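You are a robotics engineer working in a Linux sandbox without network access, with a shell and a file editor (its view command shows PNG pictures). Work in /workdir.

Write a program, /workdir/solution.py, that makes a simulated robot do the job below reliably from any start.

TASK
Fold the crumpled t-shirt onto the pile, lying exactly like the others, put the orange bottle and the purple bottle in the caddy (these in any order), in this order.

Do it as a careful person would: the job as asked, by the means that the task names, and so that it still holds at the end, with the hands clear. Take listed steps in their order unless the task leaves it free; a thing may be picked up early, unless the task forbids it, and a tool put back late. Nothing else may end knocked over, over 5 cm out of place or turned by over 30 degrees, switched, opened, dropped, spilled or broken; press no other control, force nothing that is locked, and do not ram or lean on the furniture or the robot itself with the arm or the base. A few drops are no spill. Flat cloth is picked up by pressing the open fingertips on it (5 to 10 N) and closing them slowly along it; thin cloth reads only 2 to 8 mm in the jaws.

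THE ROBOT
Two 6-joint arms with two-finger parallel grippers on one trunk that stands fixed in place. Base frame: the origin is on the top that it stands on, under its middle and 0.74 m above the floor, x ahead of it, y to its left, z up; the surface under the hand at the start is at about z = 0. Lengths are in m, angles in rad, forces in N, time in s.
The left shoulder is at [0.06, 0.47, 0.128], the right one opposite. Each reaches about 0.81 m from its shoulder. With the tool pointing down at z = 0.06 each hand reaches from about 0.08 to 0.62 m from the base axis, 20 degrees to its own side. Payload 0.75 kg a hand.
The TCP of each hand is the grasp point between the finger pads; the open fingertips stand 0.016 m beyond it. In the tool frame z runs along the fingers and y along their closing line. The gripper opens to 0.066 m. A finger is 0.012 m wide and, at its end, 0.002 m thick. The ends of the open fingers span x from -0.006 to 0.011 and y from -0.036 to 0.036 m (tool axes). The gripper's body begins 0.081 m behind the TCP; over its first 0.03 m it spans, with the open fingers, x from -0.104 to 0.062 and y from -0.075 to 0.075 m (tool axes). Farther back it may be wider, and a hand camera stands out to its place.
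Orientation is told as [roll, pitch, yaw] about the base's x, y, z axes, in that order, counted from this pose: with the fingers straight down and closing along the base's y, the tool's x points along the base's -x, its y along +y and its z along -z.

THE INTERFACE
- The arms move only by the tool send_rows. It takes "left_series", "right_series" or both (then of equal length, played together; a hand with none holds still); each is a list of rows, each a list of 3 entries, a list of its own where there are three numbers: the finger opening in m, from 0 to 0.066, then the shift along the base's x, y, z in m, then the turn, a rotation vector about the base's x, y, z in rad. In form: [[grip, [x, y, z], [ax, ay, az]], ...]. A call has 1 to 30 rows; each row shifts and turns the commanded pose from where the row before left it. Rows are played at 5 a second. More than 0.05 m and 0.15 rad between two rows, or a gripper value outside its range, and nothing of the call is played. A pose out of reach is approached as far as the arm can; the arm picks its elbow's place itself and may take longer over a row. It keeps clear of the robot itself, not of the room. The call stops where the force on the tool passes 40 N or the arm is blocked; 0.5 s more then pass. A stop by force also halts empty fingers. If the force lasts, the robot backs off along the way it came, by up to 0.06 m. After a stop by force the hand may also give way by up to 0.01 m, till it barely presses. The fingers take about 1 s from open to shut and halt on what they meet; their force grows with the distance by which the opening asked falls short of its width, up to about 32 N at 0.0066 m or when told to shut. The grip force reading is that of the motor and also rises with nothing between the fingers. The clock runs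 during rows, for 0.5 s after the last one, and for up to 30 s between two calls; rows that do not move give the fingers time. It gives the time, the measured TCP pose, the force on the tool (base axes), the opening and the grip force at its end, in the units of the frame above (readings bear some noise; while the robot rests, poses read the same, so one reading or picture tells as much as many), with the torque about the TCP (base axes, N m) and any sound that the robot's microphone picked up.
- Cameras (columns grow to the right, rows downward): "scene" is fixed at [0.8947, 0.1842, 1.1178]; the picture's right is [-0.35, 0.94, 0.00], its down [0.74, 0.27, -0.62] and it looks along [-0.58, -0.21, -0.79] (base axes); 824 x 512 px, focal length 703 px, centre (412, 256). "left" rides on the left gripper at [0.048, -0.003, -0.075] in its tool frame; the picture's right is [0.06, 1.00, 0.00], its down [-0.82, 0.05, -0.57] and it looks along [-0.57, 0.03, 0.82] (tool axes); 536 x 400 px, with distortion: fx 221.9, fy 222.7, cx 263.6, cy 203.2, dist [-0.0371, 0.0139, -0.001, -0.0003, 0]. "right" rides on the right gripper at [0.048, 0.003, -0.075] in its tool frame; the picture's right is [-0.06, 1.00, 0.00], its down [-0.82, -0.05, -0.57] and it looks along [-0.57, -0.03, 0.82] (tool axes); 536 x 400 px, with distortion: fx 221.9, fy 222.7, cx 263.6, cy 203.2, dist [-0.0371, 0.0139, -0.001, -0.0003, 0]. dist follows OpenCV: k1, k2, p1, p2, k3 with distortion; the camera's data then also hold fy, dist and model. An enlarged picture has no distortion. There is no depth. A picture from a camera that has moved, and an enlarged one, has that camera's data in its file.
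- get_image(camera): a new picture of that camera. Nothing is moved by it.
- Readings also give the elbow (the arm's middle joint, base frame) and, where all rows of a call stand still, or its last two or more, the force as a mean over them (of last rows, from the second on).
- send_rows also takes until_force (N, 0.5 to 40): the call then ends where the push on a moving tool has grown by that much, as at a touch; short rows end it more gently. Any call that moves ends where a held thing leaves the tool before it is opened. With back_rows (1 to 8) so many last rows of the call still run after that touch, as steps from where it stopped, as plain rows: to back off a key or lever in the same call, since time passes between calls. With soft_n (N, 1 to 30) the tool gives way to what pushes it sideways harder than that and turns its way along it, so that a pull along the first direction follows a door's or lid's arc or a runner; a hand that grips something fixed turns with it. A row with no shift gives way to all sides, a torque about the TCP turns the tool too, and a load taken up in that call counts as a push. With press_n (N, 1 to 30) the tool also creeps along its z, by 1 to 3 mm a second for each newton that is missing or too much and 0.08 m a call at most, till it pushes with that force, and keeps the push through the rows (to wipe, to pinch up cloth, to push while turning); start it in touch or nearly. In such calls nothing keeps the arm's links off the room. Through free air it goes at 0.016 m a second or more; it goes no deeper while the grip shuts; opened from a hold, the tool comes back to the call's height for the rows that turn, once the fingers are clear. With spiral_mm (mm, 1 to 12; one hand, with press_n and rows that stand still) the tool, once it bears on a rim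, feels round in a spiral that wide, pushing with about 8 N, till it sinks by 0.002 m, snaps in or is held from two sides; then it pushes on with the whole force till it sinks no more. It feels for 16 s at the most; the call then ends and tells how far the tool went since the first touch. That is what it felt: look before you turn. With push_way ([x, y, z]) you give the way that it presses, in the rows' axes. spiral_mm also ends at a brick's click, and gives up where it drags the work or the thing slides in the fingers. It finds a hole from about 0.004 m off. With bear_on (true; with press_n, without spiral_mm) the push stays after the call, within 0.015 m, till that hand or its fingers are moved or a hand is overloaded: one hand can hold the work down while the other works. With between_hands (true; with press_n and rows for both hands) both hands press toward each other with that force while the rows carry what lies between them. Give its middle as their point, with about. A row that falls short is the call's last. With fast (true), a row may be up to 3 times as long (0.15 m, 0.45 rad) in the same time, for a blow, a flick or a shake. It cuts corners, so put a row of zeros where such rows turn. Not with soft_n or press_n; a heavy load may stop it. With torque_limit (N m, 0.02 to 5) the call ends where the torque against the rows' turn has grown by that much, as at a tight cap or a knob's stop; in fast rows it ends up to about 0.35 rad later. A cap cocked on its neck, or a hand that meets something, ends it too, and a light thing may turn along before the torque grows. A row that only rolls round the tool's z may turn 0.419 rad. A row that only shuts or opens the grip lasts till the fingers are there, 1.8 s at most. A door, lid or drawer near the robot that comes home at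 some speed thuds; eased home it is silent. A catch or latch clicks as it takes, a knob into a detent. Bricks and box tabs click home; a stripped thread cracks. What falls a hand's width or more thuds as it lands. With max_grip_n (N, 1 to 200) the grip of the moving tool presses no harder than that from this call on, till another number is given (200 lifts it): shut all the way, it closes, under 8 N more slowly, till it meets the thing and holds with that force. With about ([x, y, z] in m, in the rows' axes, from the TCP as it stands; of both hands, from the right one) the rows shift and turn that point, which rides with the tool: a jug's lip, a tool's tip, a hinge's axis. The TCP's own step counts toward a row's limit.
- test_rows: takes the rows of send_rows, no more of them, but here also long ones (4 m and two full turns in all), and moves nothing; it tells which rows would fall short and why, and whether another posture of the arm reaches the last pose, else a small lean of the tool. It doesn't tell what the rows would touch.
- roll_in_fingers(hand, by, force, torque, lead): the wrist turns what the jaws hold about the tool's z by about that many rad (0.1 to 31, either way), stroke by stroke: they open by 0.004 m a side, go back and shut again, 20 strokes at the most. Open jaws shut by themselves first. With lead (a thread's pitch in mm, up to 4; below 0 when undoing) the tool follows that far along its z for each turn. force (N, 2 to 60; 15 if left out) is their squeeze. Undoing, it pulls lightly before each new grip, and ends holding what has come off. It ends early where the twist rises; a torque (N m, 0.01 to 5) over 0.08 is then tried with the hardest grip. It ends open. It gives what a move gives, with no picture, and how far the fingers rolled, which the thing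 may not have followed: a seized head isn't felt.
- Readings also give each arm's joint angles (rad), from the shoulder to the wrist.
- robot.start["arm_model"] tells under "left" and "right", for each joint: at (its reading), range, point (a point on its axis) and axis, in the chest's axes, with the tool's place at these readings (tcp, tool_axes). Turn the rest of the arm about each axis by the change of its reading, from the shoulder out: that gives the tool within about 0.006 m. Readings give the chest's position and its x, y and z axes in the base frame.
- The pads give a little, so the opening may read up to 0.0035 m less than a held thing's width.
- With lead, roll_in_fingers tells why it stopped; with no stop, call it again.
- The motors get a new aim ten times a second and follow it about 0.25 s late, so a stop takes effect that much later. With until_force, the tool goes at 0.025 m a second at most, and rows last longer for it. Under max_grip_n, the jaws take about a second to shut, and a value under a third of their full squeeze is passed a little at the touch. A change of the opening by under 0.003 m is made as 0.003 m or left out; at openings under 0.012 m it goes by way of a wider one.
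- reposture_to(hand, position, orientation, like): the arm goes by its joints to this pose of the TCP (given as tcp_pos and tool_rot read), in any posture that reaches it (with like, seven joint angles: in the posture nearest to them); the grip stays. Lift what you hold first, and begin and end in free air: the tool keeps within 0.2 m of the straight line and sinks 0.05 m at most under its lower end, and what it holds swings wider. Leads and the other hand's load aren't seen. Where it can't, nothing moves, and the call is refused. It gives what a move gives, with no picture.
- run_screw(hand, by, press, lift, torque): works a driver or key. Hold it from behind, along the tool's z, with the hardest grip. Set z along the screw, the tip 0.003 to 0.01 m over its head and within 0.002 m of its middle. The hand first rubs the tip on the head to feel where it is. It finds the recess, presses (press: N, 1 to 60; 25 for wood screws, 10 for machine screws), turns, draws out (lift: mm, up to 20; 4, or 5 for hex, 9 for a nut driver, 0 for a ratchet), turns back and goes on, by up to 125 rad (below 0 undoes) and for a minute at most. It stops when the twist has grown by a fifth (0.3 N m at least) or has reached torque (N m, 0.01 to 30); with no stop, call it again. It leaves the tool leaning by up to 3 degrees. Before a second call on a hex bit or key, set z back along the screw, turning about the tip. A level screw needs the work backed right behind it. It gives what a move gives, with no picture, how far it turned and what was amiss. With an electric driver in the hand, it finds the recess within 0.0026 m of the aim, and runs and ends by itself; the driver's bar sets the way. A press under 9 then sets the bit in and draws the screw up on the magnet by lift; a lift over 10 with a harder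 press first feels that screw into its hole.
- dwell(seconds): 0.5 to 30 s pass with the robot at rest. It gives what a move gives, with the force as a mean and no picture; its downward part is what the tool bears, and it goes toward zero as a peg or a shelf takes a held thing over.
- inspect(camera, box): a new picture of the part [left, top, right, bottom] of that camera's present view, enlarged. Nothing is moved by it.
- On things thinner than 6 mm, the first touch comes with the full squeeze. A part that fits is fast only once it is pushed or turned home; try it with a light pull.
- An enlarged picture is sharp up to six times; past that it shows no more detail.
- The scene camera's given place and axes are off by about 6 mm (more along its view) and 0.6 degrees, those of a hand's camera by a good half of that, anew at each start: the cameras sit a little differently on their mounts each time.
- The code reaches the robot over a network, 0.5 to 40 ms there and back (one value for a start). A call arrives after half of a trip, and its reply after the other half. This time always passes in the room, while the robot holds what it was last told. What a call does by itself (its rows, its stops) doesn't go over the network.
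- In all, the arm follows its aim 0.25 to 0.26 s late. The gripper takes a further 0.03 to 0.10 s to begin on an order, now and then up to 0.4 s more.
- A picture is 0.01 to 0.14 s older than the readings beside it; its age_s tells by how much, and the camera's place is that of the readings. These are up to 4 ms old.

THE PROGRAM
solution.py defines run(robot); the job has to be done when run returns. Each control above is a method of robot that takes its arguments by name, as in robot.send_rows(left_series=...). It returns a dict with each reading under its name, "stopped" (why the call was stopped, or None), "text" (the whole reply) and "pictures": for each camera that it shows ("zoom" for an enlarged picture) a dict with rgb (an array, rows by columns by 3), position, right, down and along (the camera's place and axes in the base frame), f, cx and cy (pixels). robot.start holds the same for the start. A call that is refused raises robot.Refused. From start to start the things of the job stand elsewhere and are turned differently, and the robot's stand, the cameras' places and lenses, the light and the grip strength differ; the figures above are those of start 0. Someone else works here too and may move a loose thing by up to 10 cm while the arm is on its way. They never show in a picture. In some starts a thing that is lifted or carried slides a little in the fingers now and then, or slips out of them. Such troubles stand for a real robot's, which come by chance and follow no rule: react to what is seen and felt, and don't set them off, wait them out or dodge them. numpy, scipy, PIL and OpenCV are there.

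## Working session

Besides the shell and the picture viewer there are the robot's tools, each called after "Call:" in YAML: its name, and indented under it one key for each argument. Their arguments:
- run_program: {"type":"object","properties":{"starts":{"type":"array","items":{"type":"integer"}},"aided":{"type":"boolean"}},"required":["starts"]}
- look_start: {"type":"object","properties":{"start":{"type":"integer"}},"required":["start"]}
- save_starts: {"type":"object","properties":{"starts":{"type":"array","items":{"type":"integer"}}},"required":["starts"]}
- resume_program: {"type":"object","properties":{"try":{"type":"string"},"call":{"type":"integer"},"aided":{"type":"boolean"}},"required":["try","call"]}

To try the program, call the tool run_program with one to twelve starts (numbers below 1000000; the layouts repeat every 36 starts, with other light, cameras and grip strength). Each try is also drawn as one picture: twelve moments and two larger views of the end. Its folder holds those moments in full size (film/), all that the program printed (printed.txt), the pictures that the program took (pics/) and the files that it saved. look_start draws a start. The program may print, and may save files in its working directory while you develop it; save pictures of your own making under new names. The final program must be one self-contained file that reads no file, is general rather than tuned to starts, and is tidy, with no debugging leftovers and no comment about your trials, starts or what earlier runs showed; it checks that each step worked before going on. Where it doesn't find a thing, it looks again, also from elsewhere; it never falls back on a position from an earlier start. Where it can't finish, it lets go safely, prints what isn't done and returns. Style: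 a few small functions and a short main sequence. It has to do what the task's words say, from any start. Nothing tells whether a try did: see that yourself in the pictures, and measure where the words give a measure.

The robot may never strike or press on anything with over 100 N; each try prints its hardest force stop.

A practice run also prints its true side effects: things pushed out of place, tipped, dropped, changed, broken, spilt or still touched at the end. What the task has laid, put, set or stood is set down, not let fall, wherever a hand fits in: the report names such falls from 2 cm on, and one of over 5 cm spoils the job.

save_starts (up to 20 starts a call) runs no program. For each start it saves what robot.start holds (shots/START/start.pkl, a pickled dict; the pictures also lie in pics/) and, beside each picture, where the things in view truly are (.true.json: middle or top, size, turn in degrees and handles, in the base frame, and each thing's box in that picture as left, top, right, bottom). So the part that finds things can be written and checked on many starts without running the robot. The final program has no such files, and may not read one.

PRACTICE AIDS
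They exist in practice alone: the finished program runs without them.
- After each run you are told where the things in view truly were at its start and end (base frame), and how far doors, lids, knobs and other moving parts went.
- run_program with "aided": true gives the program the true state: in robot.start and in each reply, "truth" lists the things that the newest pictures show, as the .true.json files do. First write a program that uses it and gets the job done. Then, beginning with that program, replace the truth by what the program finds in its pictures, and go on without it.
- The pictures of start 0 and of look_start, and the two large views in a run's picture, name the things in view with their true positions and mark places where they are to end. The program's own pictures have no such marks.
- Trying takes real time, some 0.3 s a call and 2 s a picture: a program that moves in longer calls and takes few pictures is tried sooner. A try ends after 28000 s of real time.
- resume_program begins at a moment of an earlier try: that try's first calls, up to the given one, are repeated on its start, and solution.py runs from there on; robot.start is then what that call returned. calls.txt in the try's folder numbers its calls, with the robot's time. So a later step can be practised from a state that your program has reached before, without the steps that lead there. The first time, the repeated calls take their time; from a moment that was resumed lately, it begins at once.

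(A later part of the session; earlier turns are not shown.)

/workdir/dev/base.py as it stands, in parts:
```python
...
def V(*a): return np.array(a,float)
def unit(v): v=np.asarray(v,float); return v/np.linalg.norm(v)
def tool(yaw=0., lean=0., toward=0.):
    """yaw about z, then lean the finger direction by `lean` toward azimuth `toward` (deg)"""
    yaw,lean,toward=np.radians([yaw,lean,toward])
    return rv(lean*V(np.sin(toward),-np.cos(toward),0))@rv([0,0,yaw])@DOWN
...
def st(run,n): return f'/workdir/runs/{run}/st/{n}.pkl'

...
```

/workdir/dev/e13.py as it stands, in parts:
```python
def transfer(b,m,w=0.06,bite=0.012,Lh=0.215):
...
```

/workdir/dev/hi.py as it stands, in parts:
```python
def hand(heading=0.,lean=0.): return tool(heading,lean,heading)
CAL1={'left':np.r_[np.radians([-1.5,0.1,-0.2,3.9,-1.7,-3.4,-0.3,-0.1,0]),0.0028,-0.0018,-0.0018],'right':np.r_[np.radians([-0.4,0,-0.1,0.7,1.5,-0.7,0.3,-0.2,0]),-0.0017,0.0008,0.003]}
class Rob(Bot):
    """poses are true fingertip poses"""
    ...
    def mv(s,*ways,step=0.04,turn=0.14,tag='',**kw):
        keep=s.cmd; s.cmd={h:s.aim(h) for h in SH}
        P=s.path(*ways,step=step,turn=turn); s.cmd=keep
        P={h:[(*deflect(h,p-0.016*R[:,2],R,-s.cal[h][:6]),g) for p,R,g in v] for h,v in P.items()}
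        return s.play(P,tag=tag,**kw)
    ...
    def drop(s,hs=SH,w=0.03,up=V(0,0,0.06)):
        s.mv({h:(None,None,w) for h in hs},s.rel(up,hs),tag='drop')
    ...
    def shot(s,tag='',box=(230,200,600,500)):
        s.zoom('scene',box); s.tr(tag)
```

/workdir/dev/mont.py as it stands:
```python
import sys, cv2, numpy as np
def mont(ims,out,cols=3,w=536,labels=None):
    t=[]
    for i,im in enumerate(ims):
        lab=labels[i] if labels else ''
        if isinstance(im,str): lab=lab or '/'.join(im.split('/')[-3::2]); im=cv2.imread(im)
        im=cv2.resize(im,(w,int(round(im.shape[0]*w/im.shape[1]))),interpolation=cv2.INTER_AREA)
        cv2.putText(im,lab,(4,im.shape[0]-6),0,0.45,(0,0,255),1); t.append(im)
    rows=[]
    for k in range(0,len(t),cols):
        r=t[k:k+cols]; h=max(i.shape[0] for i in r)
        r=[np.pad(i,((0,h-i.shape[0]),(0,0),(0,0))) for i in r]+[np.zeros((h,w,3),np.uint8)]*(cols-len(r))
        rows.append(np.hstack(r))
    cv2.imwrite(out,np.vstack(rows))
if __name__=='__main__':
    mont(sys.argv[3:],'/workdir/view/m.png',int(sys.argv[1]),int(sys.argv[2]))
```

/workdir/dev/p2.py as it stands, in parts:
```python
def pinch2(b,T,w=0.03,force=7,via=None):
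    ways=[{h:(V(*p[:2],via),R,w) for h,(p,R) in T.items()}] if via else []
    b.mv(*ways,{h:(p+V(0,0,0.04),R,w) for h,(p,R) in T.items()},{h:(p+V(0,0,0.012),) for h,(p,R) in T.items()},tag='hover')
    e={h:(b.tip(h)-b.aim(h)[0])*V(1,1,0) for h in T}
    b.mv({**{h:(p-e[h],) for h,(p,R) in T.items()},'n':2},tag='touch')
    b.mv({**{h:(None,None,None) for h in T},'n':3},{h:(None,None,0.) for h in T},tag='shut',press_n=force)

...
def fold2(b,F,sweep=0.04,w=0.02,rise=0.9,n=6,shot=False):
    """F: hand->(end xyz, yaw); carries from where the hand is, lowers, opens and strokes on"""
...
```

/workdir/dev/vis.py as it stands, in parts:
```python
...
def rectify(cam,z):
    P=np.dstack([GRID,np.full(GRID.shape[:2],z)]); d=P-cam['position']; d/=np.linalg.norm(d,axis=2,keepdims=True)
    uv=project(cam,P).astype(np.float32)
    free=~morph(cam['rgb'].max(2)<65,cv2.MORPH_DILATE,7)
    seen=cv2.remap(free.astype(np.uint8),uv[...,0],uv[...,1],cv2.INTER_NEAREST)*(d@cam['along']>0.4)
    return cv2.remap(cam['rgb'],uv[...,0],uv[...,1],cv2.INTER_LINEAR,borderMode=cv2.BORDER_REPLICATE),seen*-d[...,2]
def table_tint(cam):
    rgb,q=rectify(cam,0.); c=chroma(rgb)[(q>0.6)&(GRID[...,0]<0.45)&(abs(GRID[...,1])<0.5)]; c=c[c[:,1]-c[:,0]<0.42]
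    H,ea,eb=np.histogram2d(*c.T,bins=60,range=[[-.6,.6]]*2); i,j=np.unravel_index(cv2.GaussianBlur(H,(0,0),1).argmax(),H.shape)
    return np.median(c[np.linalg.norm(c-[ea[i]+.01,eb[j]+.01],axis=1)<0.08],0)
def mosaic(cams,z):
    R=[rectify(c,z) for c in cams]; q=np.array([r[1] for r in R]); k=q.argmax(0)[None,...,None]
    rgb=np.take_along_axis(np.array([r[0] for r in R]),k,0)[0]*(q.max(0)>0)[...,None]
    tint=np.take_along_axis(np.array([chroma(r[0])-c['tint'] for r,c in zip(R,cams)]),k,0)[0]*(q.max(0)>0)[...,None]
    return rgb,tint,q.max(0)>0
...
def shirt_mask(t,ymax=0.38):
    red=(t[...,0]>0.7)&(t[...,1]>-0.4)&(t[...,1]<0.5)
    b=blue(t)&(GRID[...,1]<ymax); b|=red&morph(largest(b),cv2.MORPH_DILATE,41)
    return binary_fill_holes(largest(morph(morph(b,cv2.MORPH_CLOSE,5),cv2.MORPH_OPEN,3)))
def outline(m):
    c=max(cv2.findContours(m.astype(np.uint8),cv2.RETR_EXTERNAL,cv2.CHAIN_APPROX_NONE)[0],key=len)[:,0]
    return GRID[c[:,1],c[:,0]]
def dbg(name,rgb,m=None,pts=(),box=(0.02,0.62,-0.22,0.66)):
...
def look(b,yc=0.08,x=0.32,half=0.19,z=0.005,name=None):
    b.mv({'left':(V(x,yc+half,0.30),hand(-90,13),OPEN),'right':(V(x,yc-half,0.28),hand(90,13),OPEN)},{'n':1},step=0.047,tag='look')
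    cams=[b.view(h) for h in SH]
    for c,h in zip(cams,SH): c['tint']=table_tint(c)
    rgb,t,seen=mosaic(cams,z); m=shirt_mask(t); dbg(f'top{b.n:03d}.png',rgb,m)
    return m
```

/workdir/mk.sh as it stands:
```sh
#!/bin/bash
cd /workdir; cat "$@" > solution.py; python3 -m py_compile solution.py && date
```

```bash
cd /workdir; R=$(ls -d runs/* | tail -1); cat $R/printed.txt | grep '^\[' | cut -c1-250; python3 dev/mont.py 2 780 $(ls $R/pics/*zoom.png | tail -2)
```

```text
[37] drop t=50.9 w=11 | l [109 230  82] e[ -1   4 -10] F[ 0  0 -3] g0.0295 | r [108 -61  73] e[ -2  -5 -19] F[ 0  1 -2] g0.0299 
[38]  t=52.4 w=12 | l [109 229  83] e[-1  4 -9] F[ 0  0 -3] g0.0295 | r [ 296 -143  118] e[ -3  -3 -12] F[-1 -2 -2] g0.0299 
[39] hover t=55.1 w=17 | l [109 -55  10] e[ 1  0 -6] F[ 0 -1  2] g0.0295 | r [ 390 -148   10] e[-2 -1 -5] F[0 0 2] g0.0299 
[40] touch t=56.1 w=25 | l [109 -55   4] e[2 0 0] F[ 0  0 10] g0.0299 | r [ 392 -146    3] e[-3 -1  0] F[-3 -3 11] g0.0295 
[41] shut t=57.8 w=40 | l [109 -55   4] e[2 0 0] F[0 3 7] g0.0029 | r [ 391 -146    4] e[-3  0  1] F[-4 -3  6] g0.0018 
[42] fold t=62.0 w=78 | l [106  13  14] e[ -2   2 -10] F[ 1 -5  0] g0.0025 | r [389  79  15] e[ -3  -7 -11] F[-4 -7  0] g0.0018 
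[43] open t=63.1 w=87 | l [107  12  12] e[ -1   2 -10] F[ 1 -4 -1] g0.0194 | r [389  81  16] e[-3 -5 -9] F[-3 -5  0] g0.0198 
[44] sweep t=64.4 w=101 | l [105  53  12] e[ -2   2 -10] F[ 1 -5 -1] g0.0194 | r [391 118  13] e[ -1  -7 -12] F[-4 -9  1] g0.0198 
[45] up t=65.4 w=109 | l [106  55  88] e[ -2   4 -14] F[-1 -1 -3] g0.0194 | r [392 121  72] e[  0  -5 -33] F[ 1 -1 -3] g0.0198 
[46]  t=67.5 w=114 | l [250 248 147] e[ 0 -2 -3] F[ 2 -3  0] g0.0194 | r [ 250 -197  144] e[-1  3 -6] F[2 4 1] g0.0198 
[48] hover t=69.5 w=119 | l [377 275  17] e[-2  0  1] F[0 0 1] g0.0302 | r [ 249 -199  144] e[-1  1 -6] F[3 4 0] g0.0198 
[49] touch t=70.4 w=124 | l [378 275   5] e[-2  0  1] F[0 0 2] g0.0302 | r [ 249 -199  144] e[-1  1 -6] F[ 2  4 -1] g0.0198 
[50] shut t=72.6 w=139 | l [379 272   4] e[-1 -3 -1] F[ 1 -2  8] g0.0018 | r [ 249 -200  143] e[-2  1 -7] F[2 4 0] g0.0198 
[51] fold t=76.3 w=157 | l [395  71  25] e[-3  5 -7] F[-4  5  1] g0.0018 | r [ 248 -200  143] e[-2  0 -7] F[3 2 0] g0.0198 
[52] open t=77.6 w=163 | l [396  69  19] e[-2  3 -7] F[-4  5  0] g0.0198 | r [ 248 -200  143] e[-2  0 -7] F[2 2 0] g0.0198 
[53] sweep t=79.0 w=169 | l [399  30  19] e[-3  4 -8] F[-4  6  0] g0.0198 | r [ 248 -200  143] e[-2  0 -7] F[2 2 0] g0.0198 
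[54] up t=80.1 w=174 | l [401  29  84] e[  0   2 -22] F[ 6 -8  1] g0.0198 | r [ 248 -201  143] e[-2  0 -7] F[1 2 0] g0.0198 
[55]  t=82.3 w=178 | l [249 349 148] e[-2  0 -2] F[ 1 -2  0] g0.0198 | r [ 248 -201  143] e[-2  0 -7] F[ 2  3 -1] g0.0198 
```

View /workdir/view/m.png

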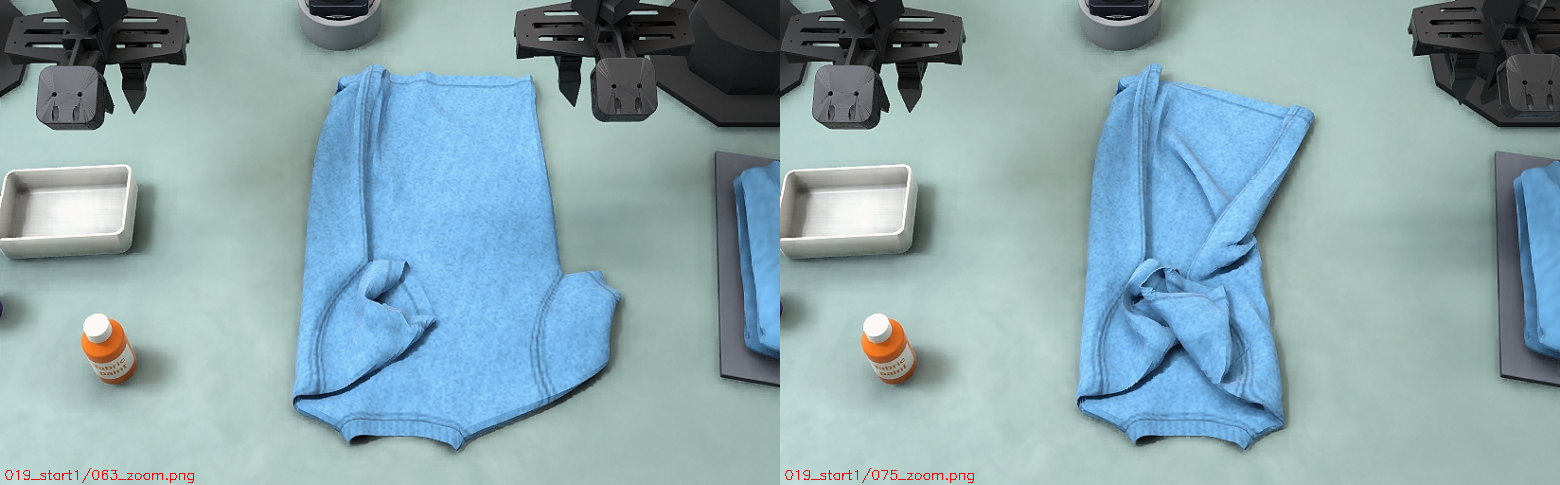

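```bash
cd /workdir; cat > dev/t1.py <<'E'
import glob,sys
for f in ('base','hi','vis'): exec(open(f'/workdir/dev/{f}.py').read())
out=[]
for run,n in (('018_start1',69),('017_start1',39),('017_start1',60)):
    cams=[pickle.load(open(f'runs/{run}/st/view{n}_left.pkl','rb')),pickle.load(open(f'runs/{run}/st/view{n+1}_right.pkl','rb'))]
    for c in cams: c['tint']=table_tint(c); print(c['tint'])
    rgb,t,seen=mosaic(cams,0.005); m=shirt_mask(t); dbg(f'view/t{len(out)}.png',rgb,m,box=(0.02,0.62,-0.22,0.36)); out.append(f'view/t{len(out)}.png')
E
python3 dev/t1.py; python3 dev/mont.py 3 520 view/t0.png view/t1.png view/t2.png
```

```text
[-0.1325 -0.0349]
[-0.1616 -0.043 ]
[-0.1363 -0.0339]
[-0.1643 -0.0396]
[-0.1357 -0.0336]
[-0.1651 -0.0398]
```

View /workdir/view/m.png

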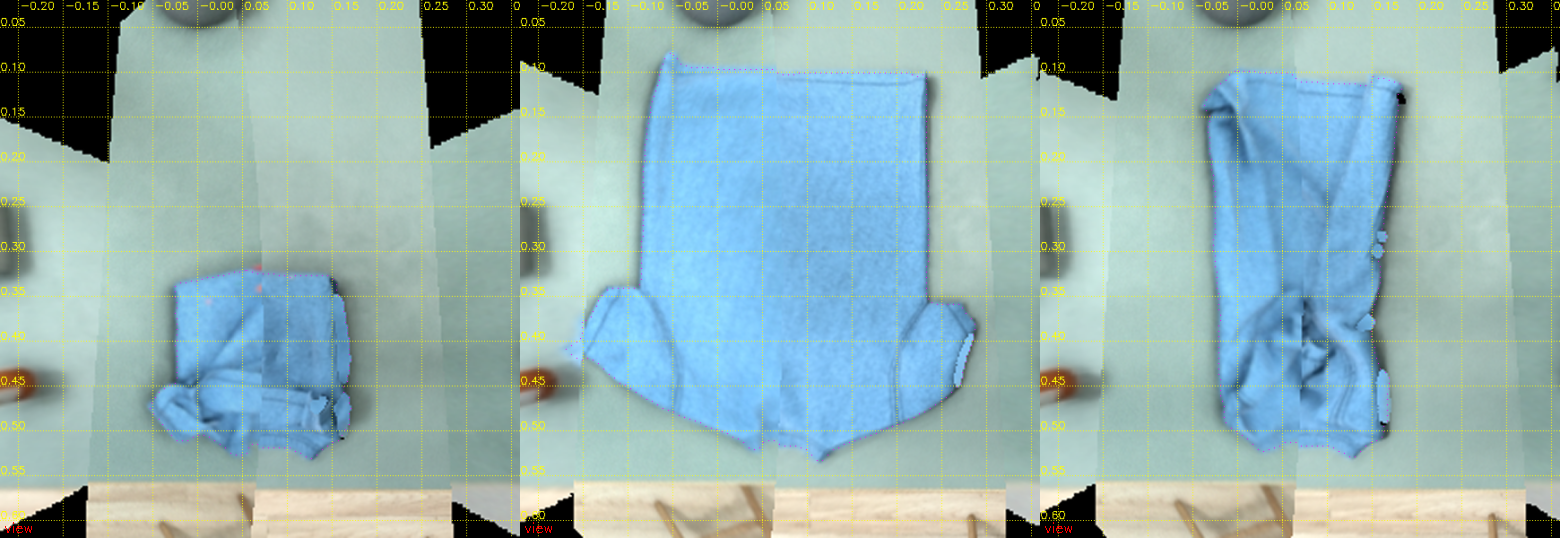

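```bash
cd /workdir; sed -i "s/free=~morph(cam\['rgb'\].max(2)<65,cv2.MORPH_DILATE,7)/free=~morph(morph(cam['rgb'].max(2)<65,cv2.MORPH_OPEN,5)\&(np.arange(400)>135)[:,None],cv2.MORPH_DILATE,11)/" dev/vis.py
python3 - <<'E'
s=open('/workdir/dev/e13.py').read()
open('/workdir/dev/p3.py','w').write(s[:s.index('def run')])
E
cat > dev/e15.py <<'E'
def run(robot):
    b=Rob(robot,st('016_start1',36),CAL1)
    b.drop(up=V(0,0,0.08))
    b.mv({'left':(V(0.3,0.3,0.13),hand(0,0))},step=0.047)
    L,R=V(0.41,0.262,0.004),V(0.112,0.219,0.008)
    pinch2(b,{'left':(L,hand(0,0)),'right':(R,hand(90,27))},w=0.034,via=0.12)
    fold2(b,{'left':((0.41,0.082,0.015),0),'right':((0.112,0.118,0.014),90)},sweep=0.035)
    b.mv({'left':(V(0.2,0.2,0.13),hand(0,0)),'right':(V(0.3,-0.14,0.13),hand(0,0))},step=0.047); b.shot()
    L,R=V(0.108,-0.055,0.004),V(0.392,-0.147,0.003)
    pinch2(b,{'left':(L,hand(0,0)),'right':(R,hand(0,0))},w=0.03,via=0.12)
    fold2(b,{'left':((0.108,0.002,0.012),0),'right':((0.392,0.084,0.02),0)},sweep=0.035)
    m=look(b,half=0.17); b.shot()
    o=outline(m); T={}; F={}; tip=o[:,0].max()
    for h,s in (('left',1),('right',-1)):
        d=unit([-1,s]); c=o[(o@d).argmax()]; p=V(*(c-0.012*d),0.007); T[h]=(p,hand(45*s,0)); F[h]=((tip-0.07-0.025,p[1],0.03),45*s)
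    print('[ corners',T['left'][0],T['right'][0],tip)
    if T['left'][0][1]-T['right'][0][1]<0.17: T={h:(T[h][0],tool(45*s,8,-90*s)) for h,s in (('left',1),('right',-1))}
    pinch2(b,T,w=0.04,via=0.12)
    fold2(b,F,n=8,sweep=0.04)
    m=look(b,x=0.36,half=0.15); b.shot()
    transfer(b,m)
E
./mk.sh dev/base.py dev/hi.py dev/vis.py dev/p2.py dev/p3.py dev/e15.py
```

```text
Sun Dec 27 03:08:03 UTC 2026
```

Call:
resume_program:
  try: "016_start1"
  call: 36
  aided: true

```text
start 1: the program ran to its end; ended at 131 s after 47 calls; force stops 0; side effects: none; picture: runs/020_start1/film.png
truly, at the start (base frame, m): painting t-shirt middle [0.272, 0.044, 0.032], its own corners (two of the hem, then the upper outer ends) [[0.349, 0.064, 0.001], [0.279, 0.042, 0.001], [0.205, 0.133, 0.001], [0.341, -0.021, 0.001]], the middle of its top edge [0.185, 0.051, 0.005], 20% lying open; orange bottle middle [0.444, -0.199, 0.044], turned 108.0 degrees; paint caddy top [0.286, -0.271, 0.004], turned -86.0 degrees; purple bottle middle [0.389, -0.338, 0.044], turned -79.0 degrees; folded t-shirt middle [0.35, 0.497, 0.039], turned 80.0 degrees; folded t-shirt middle [0.342, 0.503, 0.018], turned 79.0 degrees; shirt board middle [0.345, 0.495, 0.004], turned 79.0 degrees; caddy middle [0.286, -0.271, 0.02], turned -86.0 degrees
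truly, at the end (base frame, m): painting t-shirt middle [0.315, 0.072, 0.005], its own corners (two of the hem, then the upper outer ends) [[0.09, -0.056, 0.002], [0.097, 0.229, 0.002], [0.407, 0.238, 0.001], [0.401, -0.142, 0.01]], the middle of its top edge [0.512, 0.072, 0.002], 92% lying open; orange bottle middle [0.444, -0.199, 0.044], turned 108.0 degrees; paint caddy top [0.286, -0.271, 0.004], turned -86.0 degrees; purple bottle middle [0.389, -0.338, 0.044], turned -79.0 degrees; caddy middle [0.286, -0.271, 0.02], turned -86.0 degrees; folded t-shirt middle [0.35, 0.497, 0.039], turned 80.0 degrees; folded t-shirt middle [0.342, 0.503, 0.018], turned 79.0 degrees; shirt board middle [0.345, 0.495, 0.004], turned 79.0 degrees
202 | r [431 -78  28] e[ -5 -30  76] F[1 2 2] g0.0202 
[64] sweep t=101.9 w=111 | l [468 228  26] e[-9  3 71] F[-5  4  0] g0.0202 | r [469 -80  24] e[ -7 -32  71] F[-6 -6 -1] g0.0202 
[65] up t=102.8 w=113 | l [468 228  92] e[-9  4 58] F[ 0  0 -1] g0.0202 | r [470 -79  86] e[ -6 -31  54] F[ 0 -1 -3] g0.0202 
[66] look t=106.6 w=117 | l [364 231 356] e[ 4  2 56] F[-4  1 -5] g0.0608 | r [372 -98 322] e[ 11 -28  42] F[-4 -5 -4] g0.0634 {'right hand out of reach, approached as far as the arm can': 'row 16 (row 16: the arm is stretched; short by 0.017 m and 0.14 rad)'}
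   truth  c [0.315, 0.072, 0.005] own [[0.09, -0.056, 0.002], [0.097, 0.229, 0.002], [0.407, 0.238, 0.001], [0.401, -0.142, 0.01]] neck [0.512, 0.072, 0.002] top 0.022 open 0.92 corners [[0.451, 0.259, 0.009], [0.095, 0.233, 0.012], [0.085, -0.06, 0.011], [0.412, -0.152, 0.007]] {}
[ package 0.10000000000000013 0.5300000000000005 0.06655000000000058 [-0.138   0.2711]
[70]  t=109.1 w=124 | l [363 230 356] e[ 4  2 56] F[-2  2 -4] g0.0608 | r [ 261 -227  243] e[ 11 -27  43] F[3 4 3] g0.0659 
[71] hover t=112.0 w=127 | l [115  69  81] e[ 2  3 61] F[ 0 -1  1] g0.059 | r [ 260 -228  242] e[ 10 -27  42] F[2 4 2] g0.0659 
[72] touch t=112.9 w=128 | l [113  67  68] e[ 3  3 60] F[ 0 -1  2] g0.059 | r [ 260 -228  242] e[ 10 -28  42] F[3 2 2] g0.0659 
[73] shut t=114.9 w=131 | l [112  68  57] e[ 2  4 49] F[0 0 0] g0.0 | r [ 260 -228  242] e[ 10 -28  42] F[3 3 2] g0.0659 
[74] lift t=117.8 w=134 | l [216  83 333] e[-2 -3 23] F[-2  7 -6] g0.0 | r [ 259 -228  242] e[ 10 -28  42] F[2 3 1] g0.0659 {'left hand out of reach, approached as far as the arm can': 'row 12 (row 12: joint 5 at its end (1 is at the shoulder); short by 0.025 m and 0.0 rad)'}
[76] carry t=122.0 w=140 | l [228 515 330] e[-4 -2 25] F[ 0  0 -1] g0.0 | r [ 259 -229  242] e[ 10 -28  42] F[2 3 1] g0.0659 
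[78] lay t=125.8 w=146 | l [446 478  86] e[-7 -1 23] F[-5  0 -1] g0.0 | r [ 259 -229  242] e[ 10 -28  42] F[1 1 1] g0.0659 
[80] drop t=128.0 w=150 | l [479 472 160] e[-4 -1 18] F[-5  0 -1] g0.05 | r [ 259 -229  243] e[ 10 -28  42] F[1 2 2] g0.0659 
[81]  t=131.1 w=155 | l [300 489 324] e[ 0 -1 24] F[3 0 3] g0.0648 | r [ 259 -229  243] e[  9 -28  42] F[1 2 0] g0.0659 
   truth  c [0.315, 0.072, 0.005] own [[0.09, -0.056, 0.002], [0.097, 0.229, 0.002], [0.407, 0.238, 0.001], [0.401, -0.142, 0.01]] neck [0.512, 0.072, 0.002] top 0.022 open 0.92 corners [[0.451, 0.259, 0.009], [0.095, 0.233, 0.012], [0.085, -0.06, 0.011], [0.412, -0.152, 0.007]] {}
```

```bash
cd /workdir; R=$(ls -d runs/* | tail -1); cat $R/printed.txt | grep '^\[' | cut -c1-200; python3 dev/mont.py 3 520 $(ls $R/pics/*zoom.png | tail -8)
```

```text
[37] drop t=50.9 w=7 | l [109 230  82] e[ -1   4 -10] F[ 0  0 -3] g0.0295 | r [108 -61  73] e[ -2  -5 -19] F[ 0  0 -2] g0.0299 
[38]  t=52.4 w=9 | l [296 301 123] e[-4  1 -7] F[-3  2 -1] g0.0295 | r [108 -61  74] e[ -2  -6 -18] F[ 0  0 -4] g0.0299 
[39] hover t=55.4 w=13 | l [406 262 111] e[-5 -1 95] F[-4  2 -1] g0.0328 | r [109 201 104] e[ -3 -17  84] F[-1 -5  0] g0.0328 {'right hand out of reach, approached as far as the arm can': 'row 12 (row
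[40] touch t=56.1 w=14 | l [408 263 108] e[ -7   0 104] F[-2  1  0] g0.0328 | r [109 202 104] e[ -6 -35  96] F[ 0 -4  0] g0.0328 {'right hand out of reach, approached as far as the arm can': 'row 1 (r
[41] shut t=57.2 w=15 | l [410 261 101] e[-5 -1 96] F[ 1 -1  2] g0.0328 | r [109 203  97] e[ -6 -33  90] F[0 1 2] g0.0328 {'right hand out of reach, approached as far as the arm can': 'row 3 (row 3: t
[42] fold t=61.5 w=20 | l [406  81 122] e[-4 -1 95] F[1 0 2] g0.0 | r [106  86 121] e[ -6 -32  95] F[-1 -4 -1] g0.0 
[43] open t=63.2 w=25 | l [405  82  15] e[-5 -1 95] F[0 0 2] g0.0202 | r [106  85  16] e[ -6 -33  97] F[0 0 1] g0.0202 
[44] sweep t=64.4 w=33 | l [404  50  11] e[-6  3 91] F[-5  6  0] g0.0202 | r [108  51   7] e[ -5 -32  88] F[1 5 0] g0.0202 
[45] up t=65.3 w=40 | l [405  49  74] e[-5  2 75] F[ 0 -2 -2] g0.0202 | r [108  49  76] e[ -5 -33  77] F[ 0  1 -3] g0.0202 
[46]  t=68.2 w=43 | l [199 197 222] e[-2 -3 92] F[ 2 -3  2] g0.0202 | r [ 296 -170  215] e[ -3 -29  85] F[ 0 -1 -3] g0.0202 
[48] hover t=71.1 w=49 | l [106 -52  94] e[-2  3 78] F[ 1 -9  0] g0.0299 | r [ 386 -177  116] e[ -5 -30 101] F[0 1 1] g0.0299 
[49] touch t=72.1 w=50 | l [107 -56  92] e[-4  2 88] F[ 1 -4  1] g0.0299 | r [ 391 -150   98] e[ -6 -33  94] F[-5 -4 -2] g0.0299 
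[50] shut t=73.8 w=53 | l [106 -55  83] e[-4  3 79] F[ 1 -3  2] g0.0 | r [ 393 -148   92] e[ -4 -31  89] F[2 1 3] g0.0 
[51] fold t=78.5 w=59 | l [103   5  96] e[-6  2 72] F[ 1 -6  0] g0.0 | r [389  52 119] e[ -2 -32  87] F[1 1 2] g0.0 
[52] open t=80.1 w=61 | l [104   5  24] e[-5  3 84] F[ 0 -1  1] g0.0202 | r [388  52  20] e[ -3 -32  87] F[0 0 2] g0.0202 
[53] sweep t=81.2 w=68 | l [105  42  14] e[-6  5 75] F[ 0 -5 -2] g0.0202 | r [385  82  12] e[ -6 -36  79] F[-4 -7  0] g0.0202 
[54] up t=82.2 w=73 | l [106  42  89] e[-5  5 70] F[ 1  0 -3] g0.0202 | r [387  85  72] e[ -4 -33  59] F[ 1  0 -2] g0.0202 
[55] look t=85.3 w=77 | l [317 250 382] e[-2  2 82] F[-4  2 -5] g0.0659 | r [ 316 -118  365] e[ -5 -27  86] F[-5 -6 -6] g0.0659 
[ corners [0.1125 0.2235 0.007 ] [ 0.0905 -0.0475  0.007 ] 0.5320000000000005
[59] hover t=90.2 w=89 | l [111 227 106] e[-4  3 87] F[ 0 -1  1] g0.04 | r [ 87 -79 109] e[ -2 -31  90] F[0 0 2] g0.0403 
[60] touch t=91.2 w=90 | l [112 223  93] e[-5  3 86] F[0 0 2] g0.04 | r [ 90 -51  92] e[ -3 -35  84] F[-1 -4 -1] g0.0403 
[61] shut t=92.9 w=93 | l [112 224  84] e[-5  3 77] F[0 0 2] g0.0 | r [ 90 -47  86] e[ -3 -31  79] F[0 2 2] g0.0 
[62] fold t=98.8 w=101 | l [431 225 117] e[-7  1 75] F[1 0 1] g0.0 | r [430 -77 120] e[ -6 -30  78] F[1 1 2] g0.0 
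[63] open t=100.6 w=105 | l [432 226  29] e[-6  1 75] F[ 1 -1  2] g0.0202 | r [431 -78  28] e[ -5 -30  76] F[1 2 2] g0.0202 
[64] sweep t=101.9 w=111 | l [468 228  26] e[-9  3 71] F[-5  4  0] g0.0202 | r [469 -80  24] e[ -7 -32  71] F[-6 -6 -1] g0.0202 
[65] up t=102.8 w=113 | l [468 228  92] e[-9  4 58] F[ 0  0 -1] g0.0202 | r [470 -79  86] e[ -6 -31  54] F[ 0 -1 -3] g0.0202 
[66] look t=106.6 w=117 | l [364 231 356] e[ 4  2 56] F[-4  1 -5] g0.0608 | r [372 -98 322] e[ 11 -28  42] F[-4 -5 -4] g0.0634 {'right hand out of reach, approached as far as the arm can': 'row 16 (ro
[ package 0.10000000000000013 0.5300000000000005 0.06655000000000058 [-0.138   0.2711]
[70]  t=109.1 w=124 | l [363 230 356] e[ 4  2 56] F[-2  2 -4] g0.0608 | r [ 261 -227  243] e[ 11 -27  43] F[3 4 3] g0.0659 
[71] hover t=112.0 w=127 | l [115  69  81] e[ 2  3 61] F[ 0 -1  1] g0.059 | r [ 260 -228  242] e[ 10 -27  42] F[2 4 2] g0.0659 
[72] touch t=112.9 w=128 | l [113  67  68] e[ 3  3 60] F[ 0 -1  2] g0.059 | r [ 260 -228  242] e[ 10 -28  42] F[3 2 2] g0.0659 
[73] shut t=114.9 w=131 | l [112  68  57] e[ 2  4 49] F[0 0 0] g0.0 | r [ 260 -228  242] e[ 10 -28  42] F[3 3 2] g0.0659 
[74] lift t=117.8 w=134 | l [216  83 333] e[-2 -3 23] F[-2  7 -6] g0.0 | r [ 259 -228  242] e[ 10 -28  42] F[2 3 1] g0.0659 {'left hand out of reach, approached as far as the arm can': 'row 12 (row 12
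[76] carry t=122.0 w=140 | l [228 515 330] e[-4 -2 25] F[ 0  0 -1] g0.0 | r [ 259 -229  242] e[ 10 -28  42] F[2 3 1] g0.0659 
[78] lay t=125.8 w=146 | l [446 478  86] e[-7 -1 23] F[-5  0 -1] g0.0 | r [ 259 -229  242] e[ 10 -28  42] F[1 1 1] g0.0659 
[80] drop t=128.0 w=150 | l [479 472 160] e[-4 -1 18] F[-5  0 -1] g0.05 | r [ 259 -229  243] e[ 10 -28  42] F[1 2 2] g0.0659 
[81]  t=131.1 w=155 | l [300 489 324] e[ 0 -1 24] F[3 0 3] g0.0648 | r [ 259 -229  243] e[  9 -28  42] F[1 2 0] g0.0659 
```

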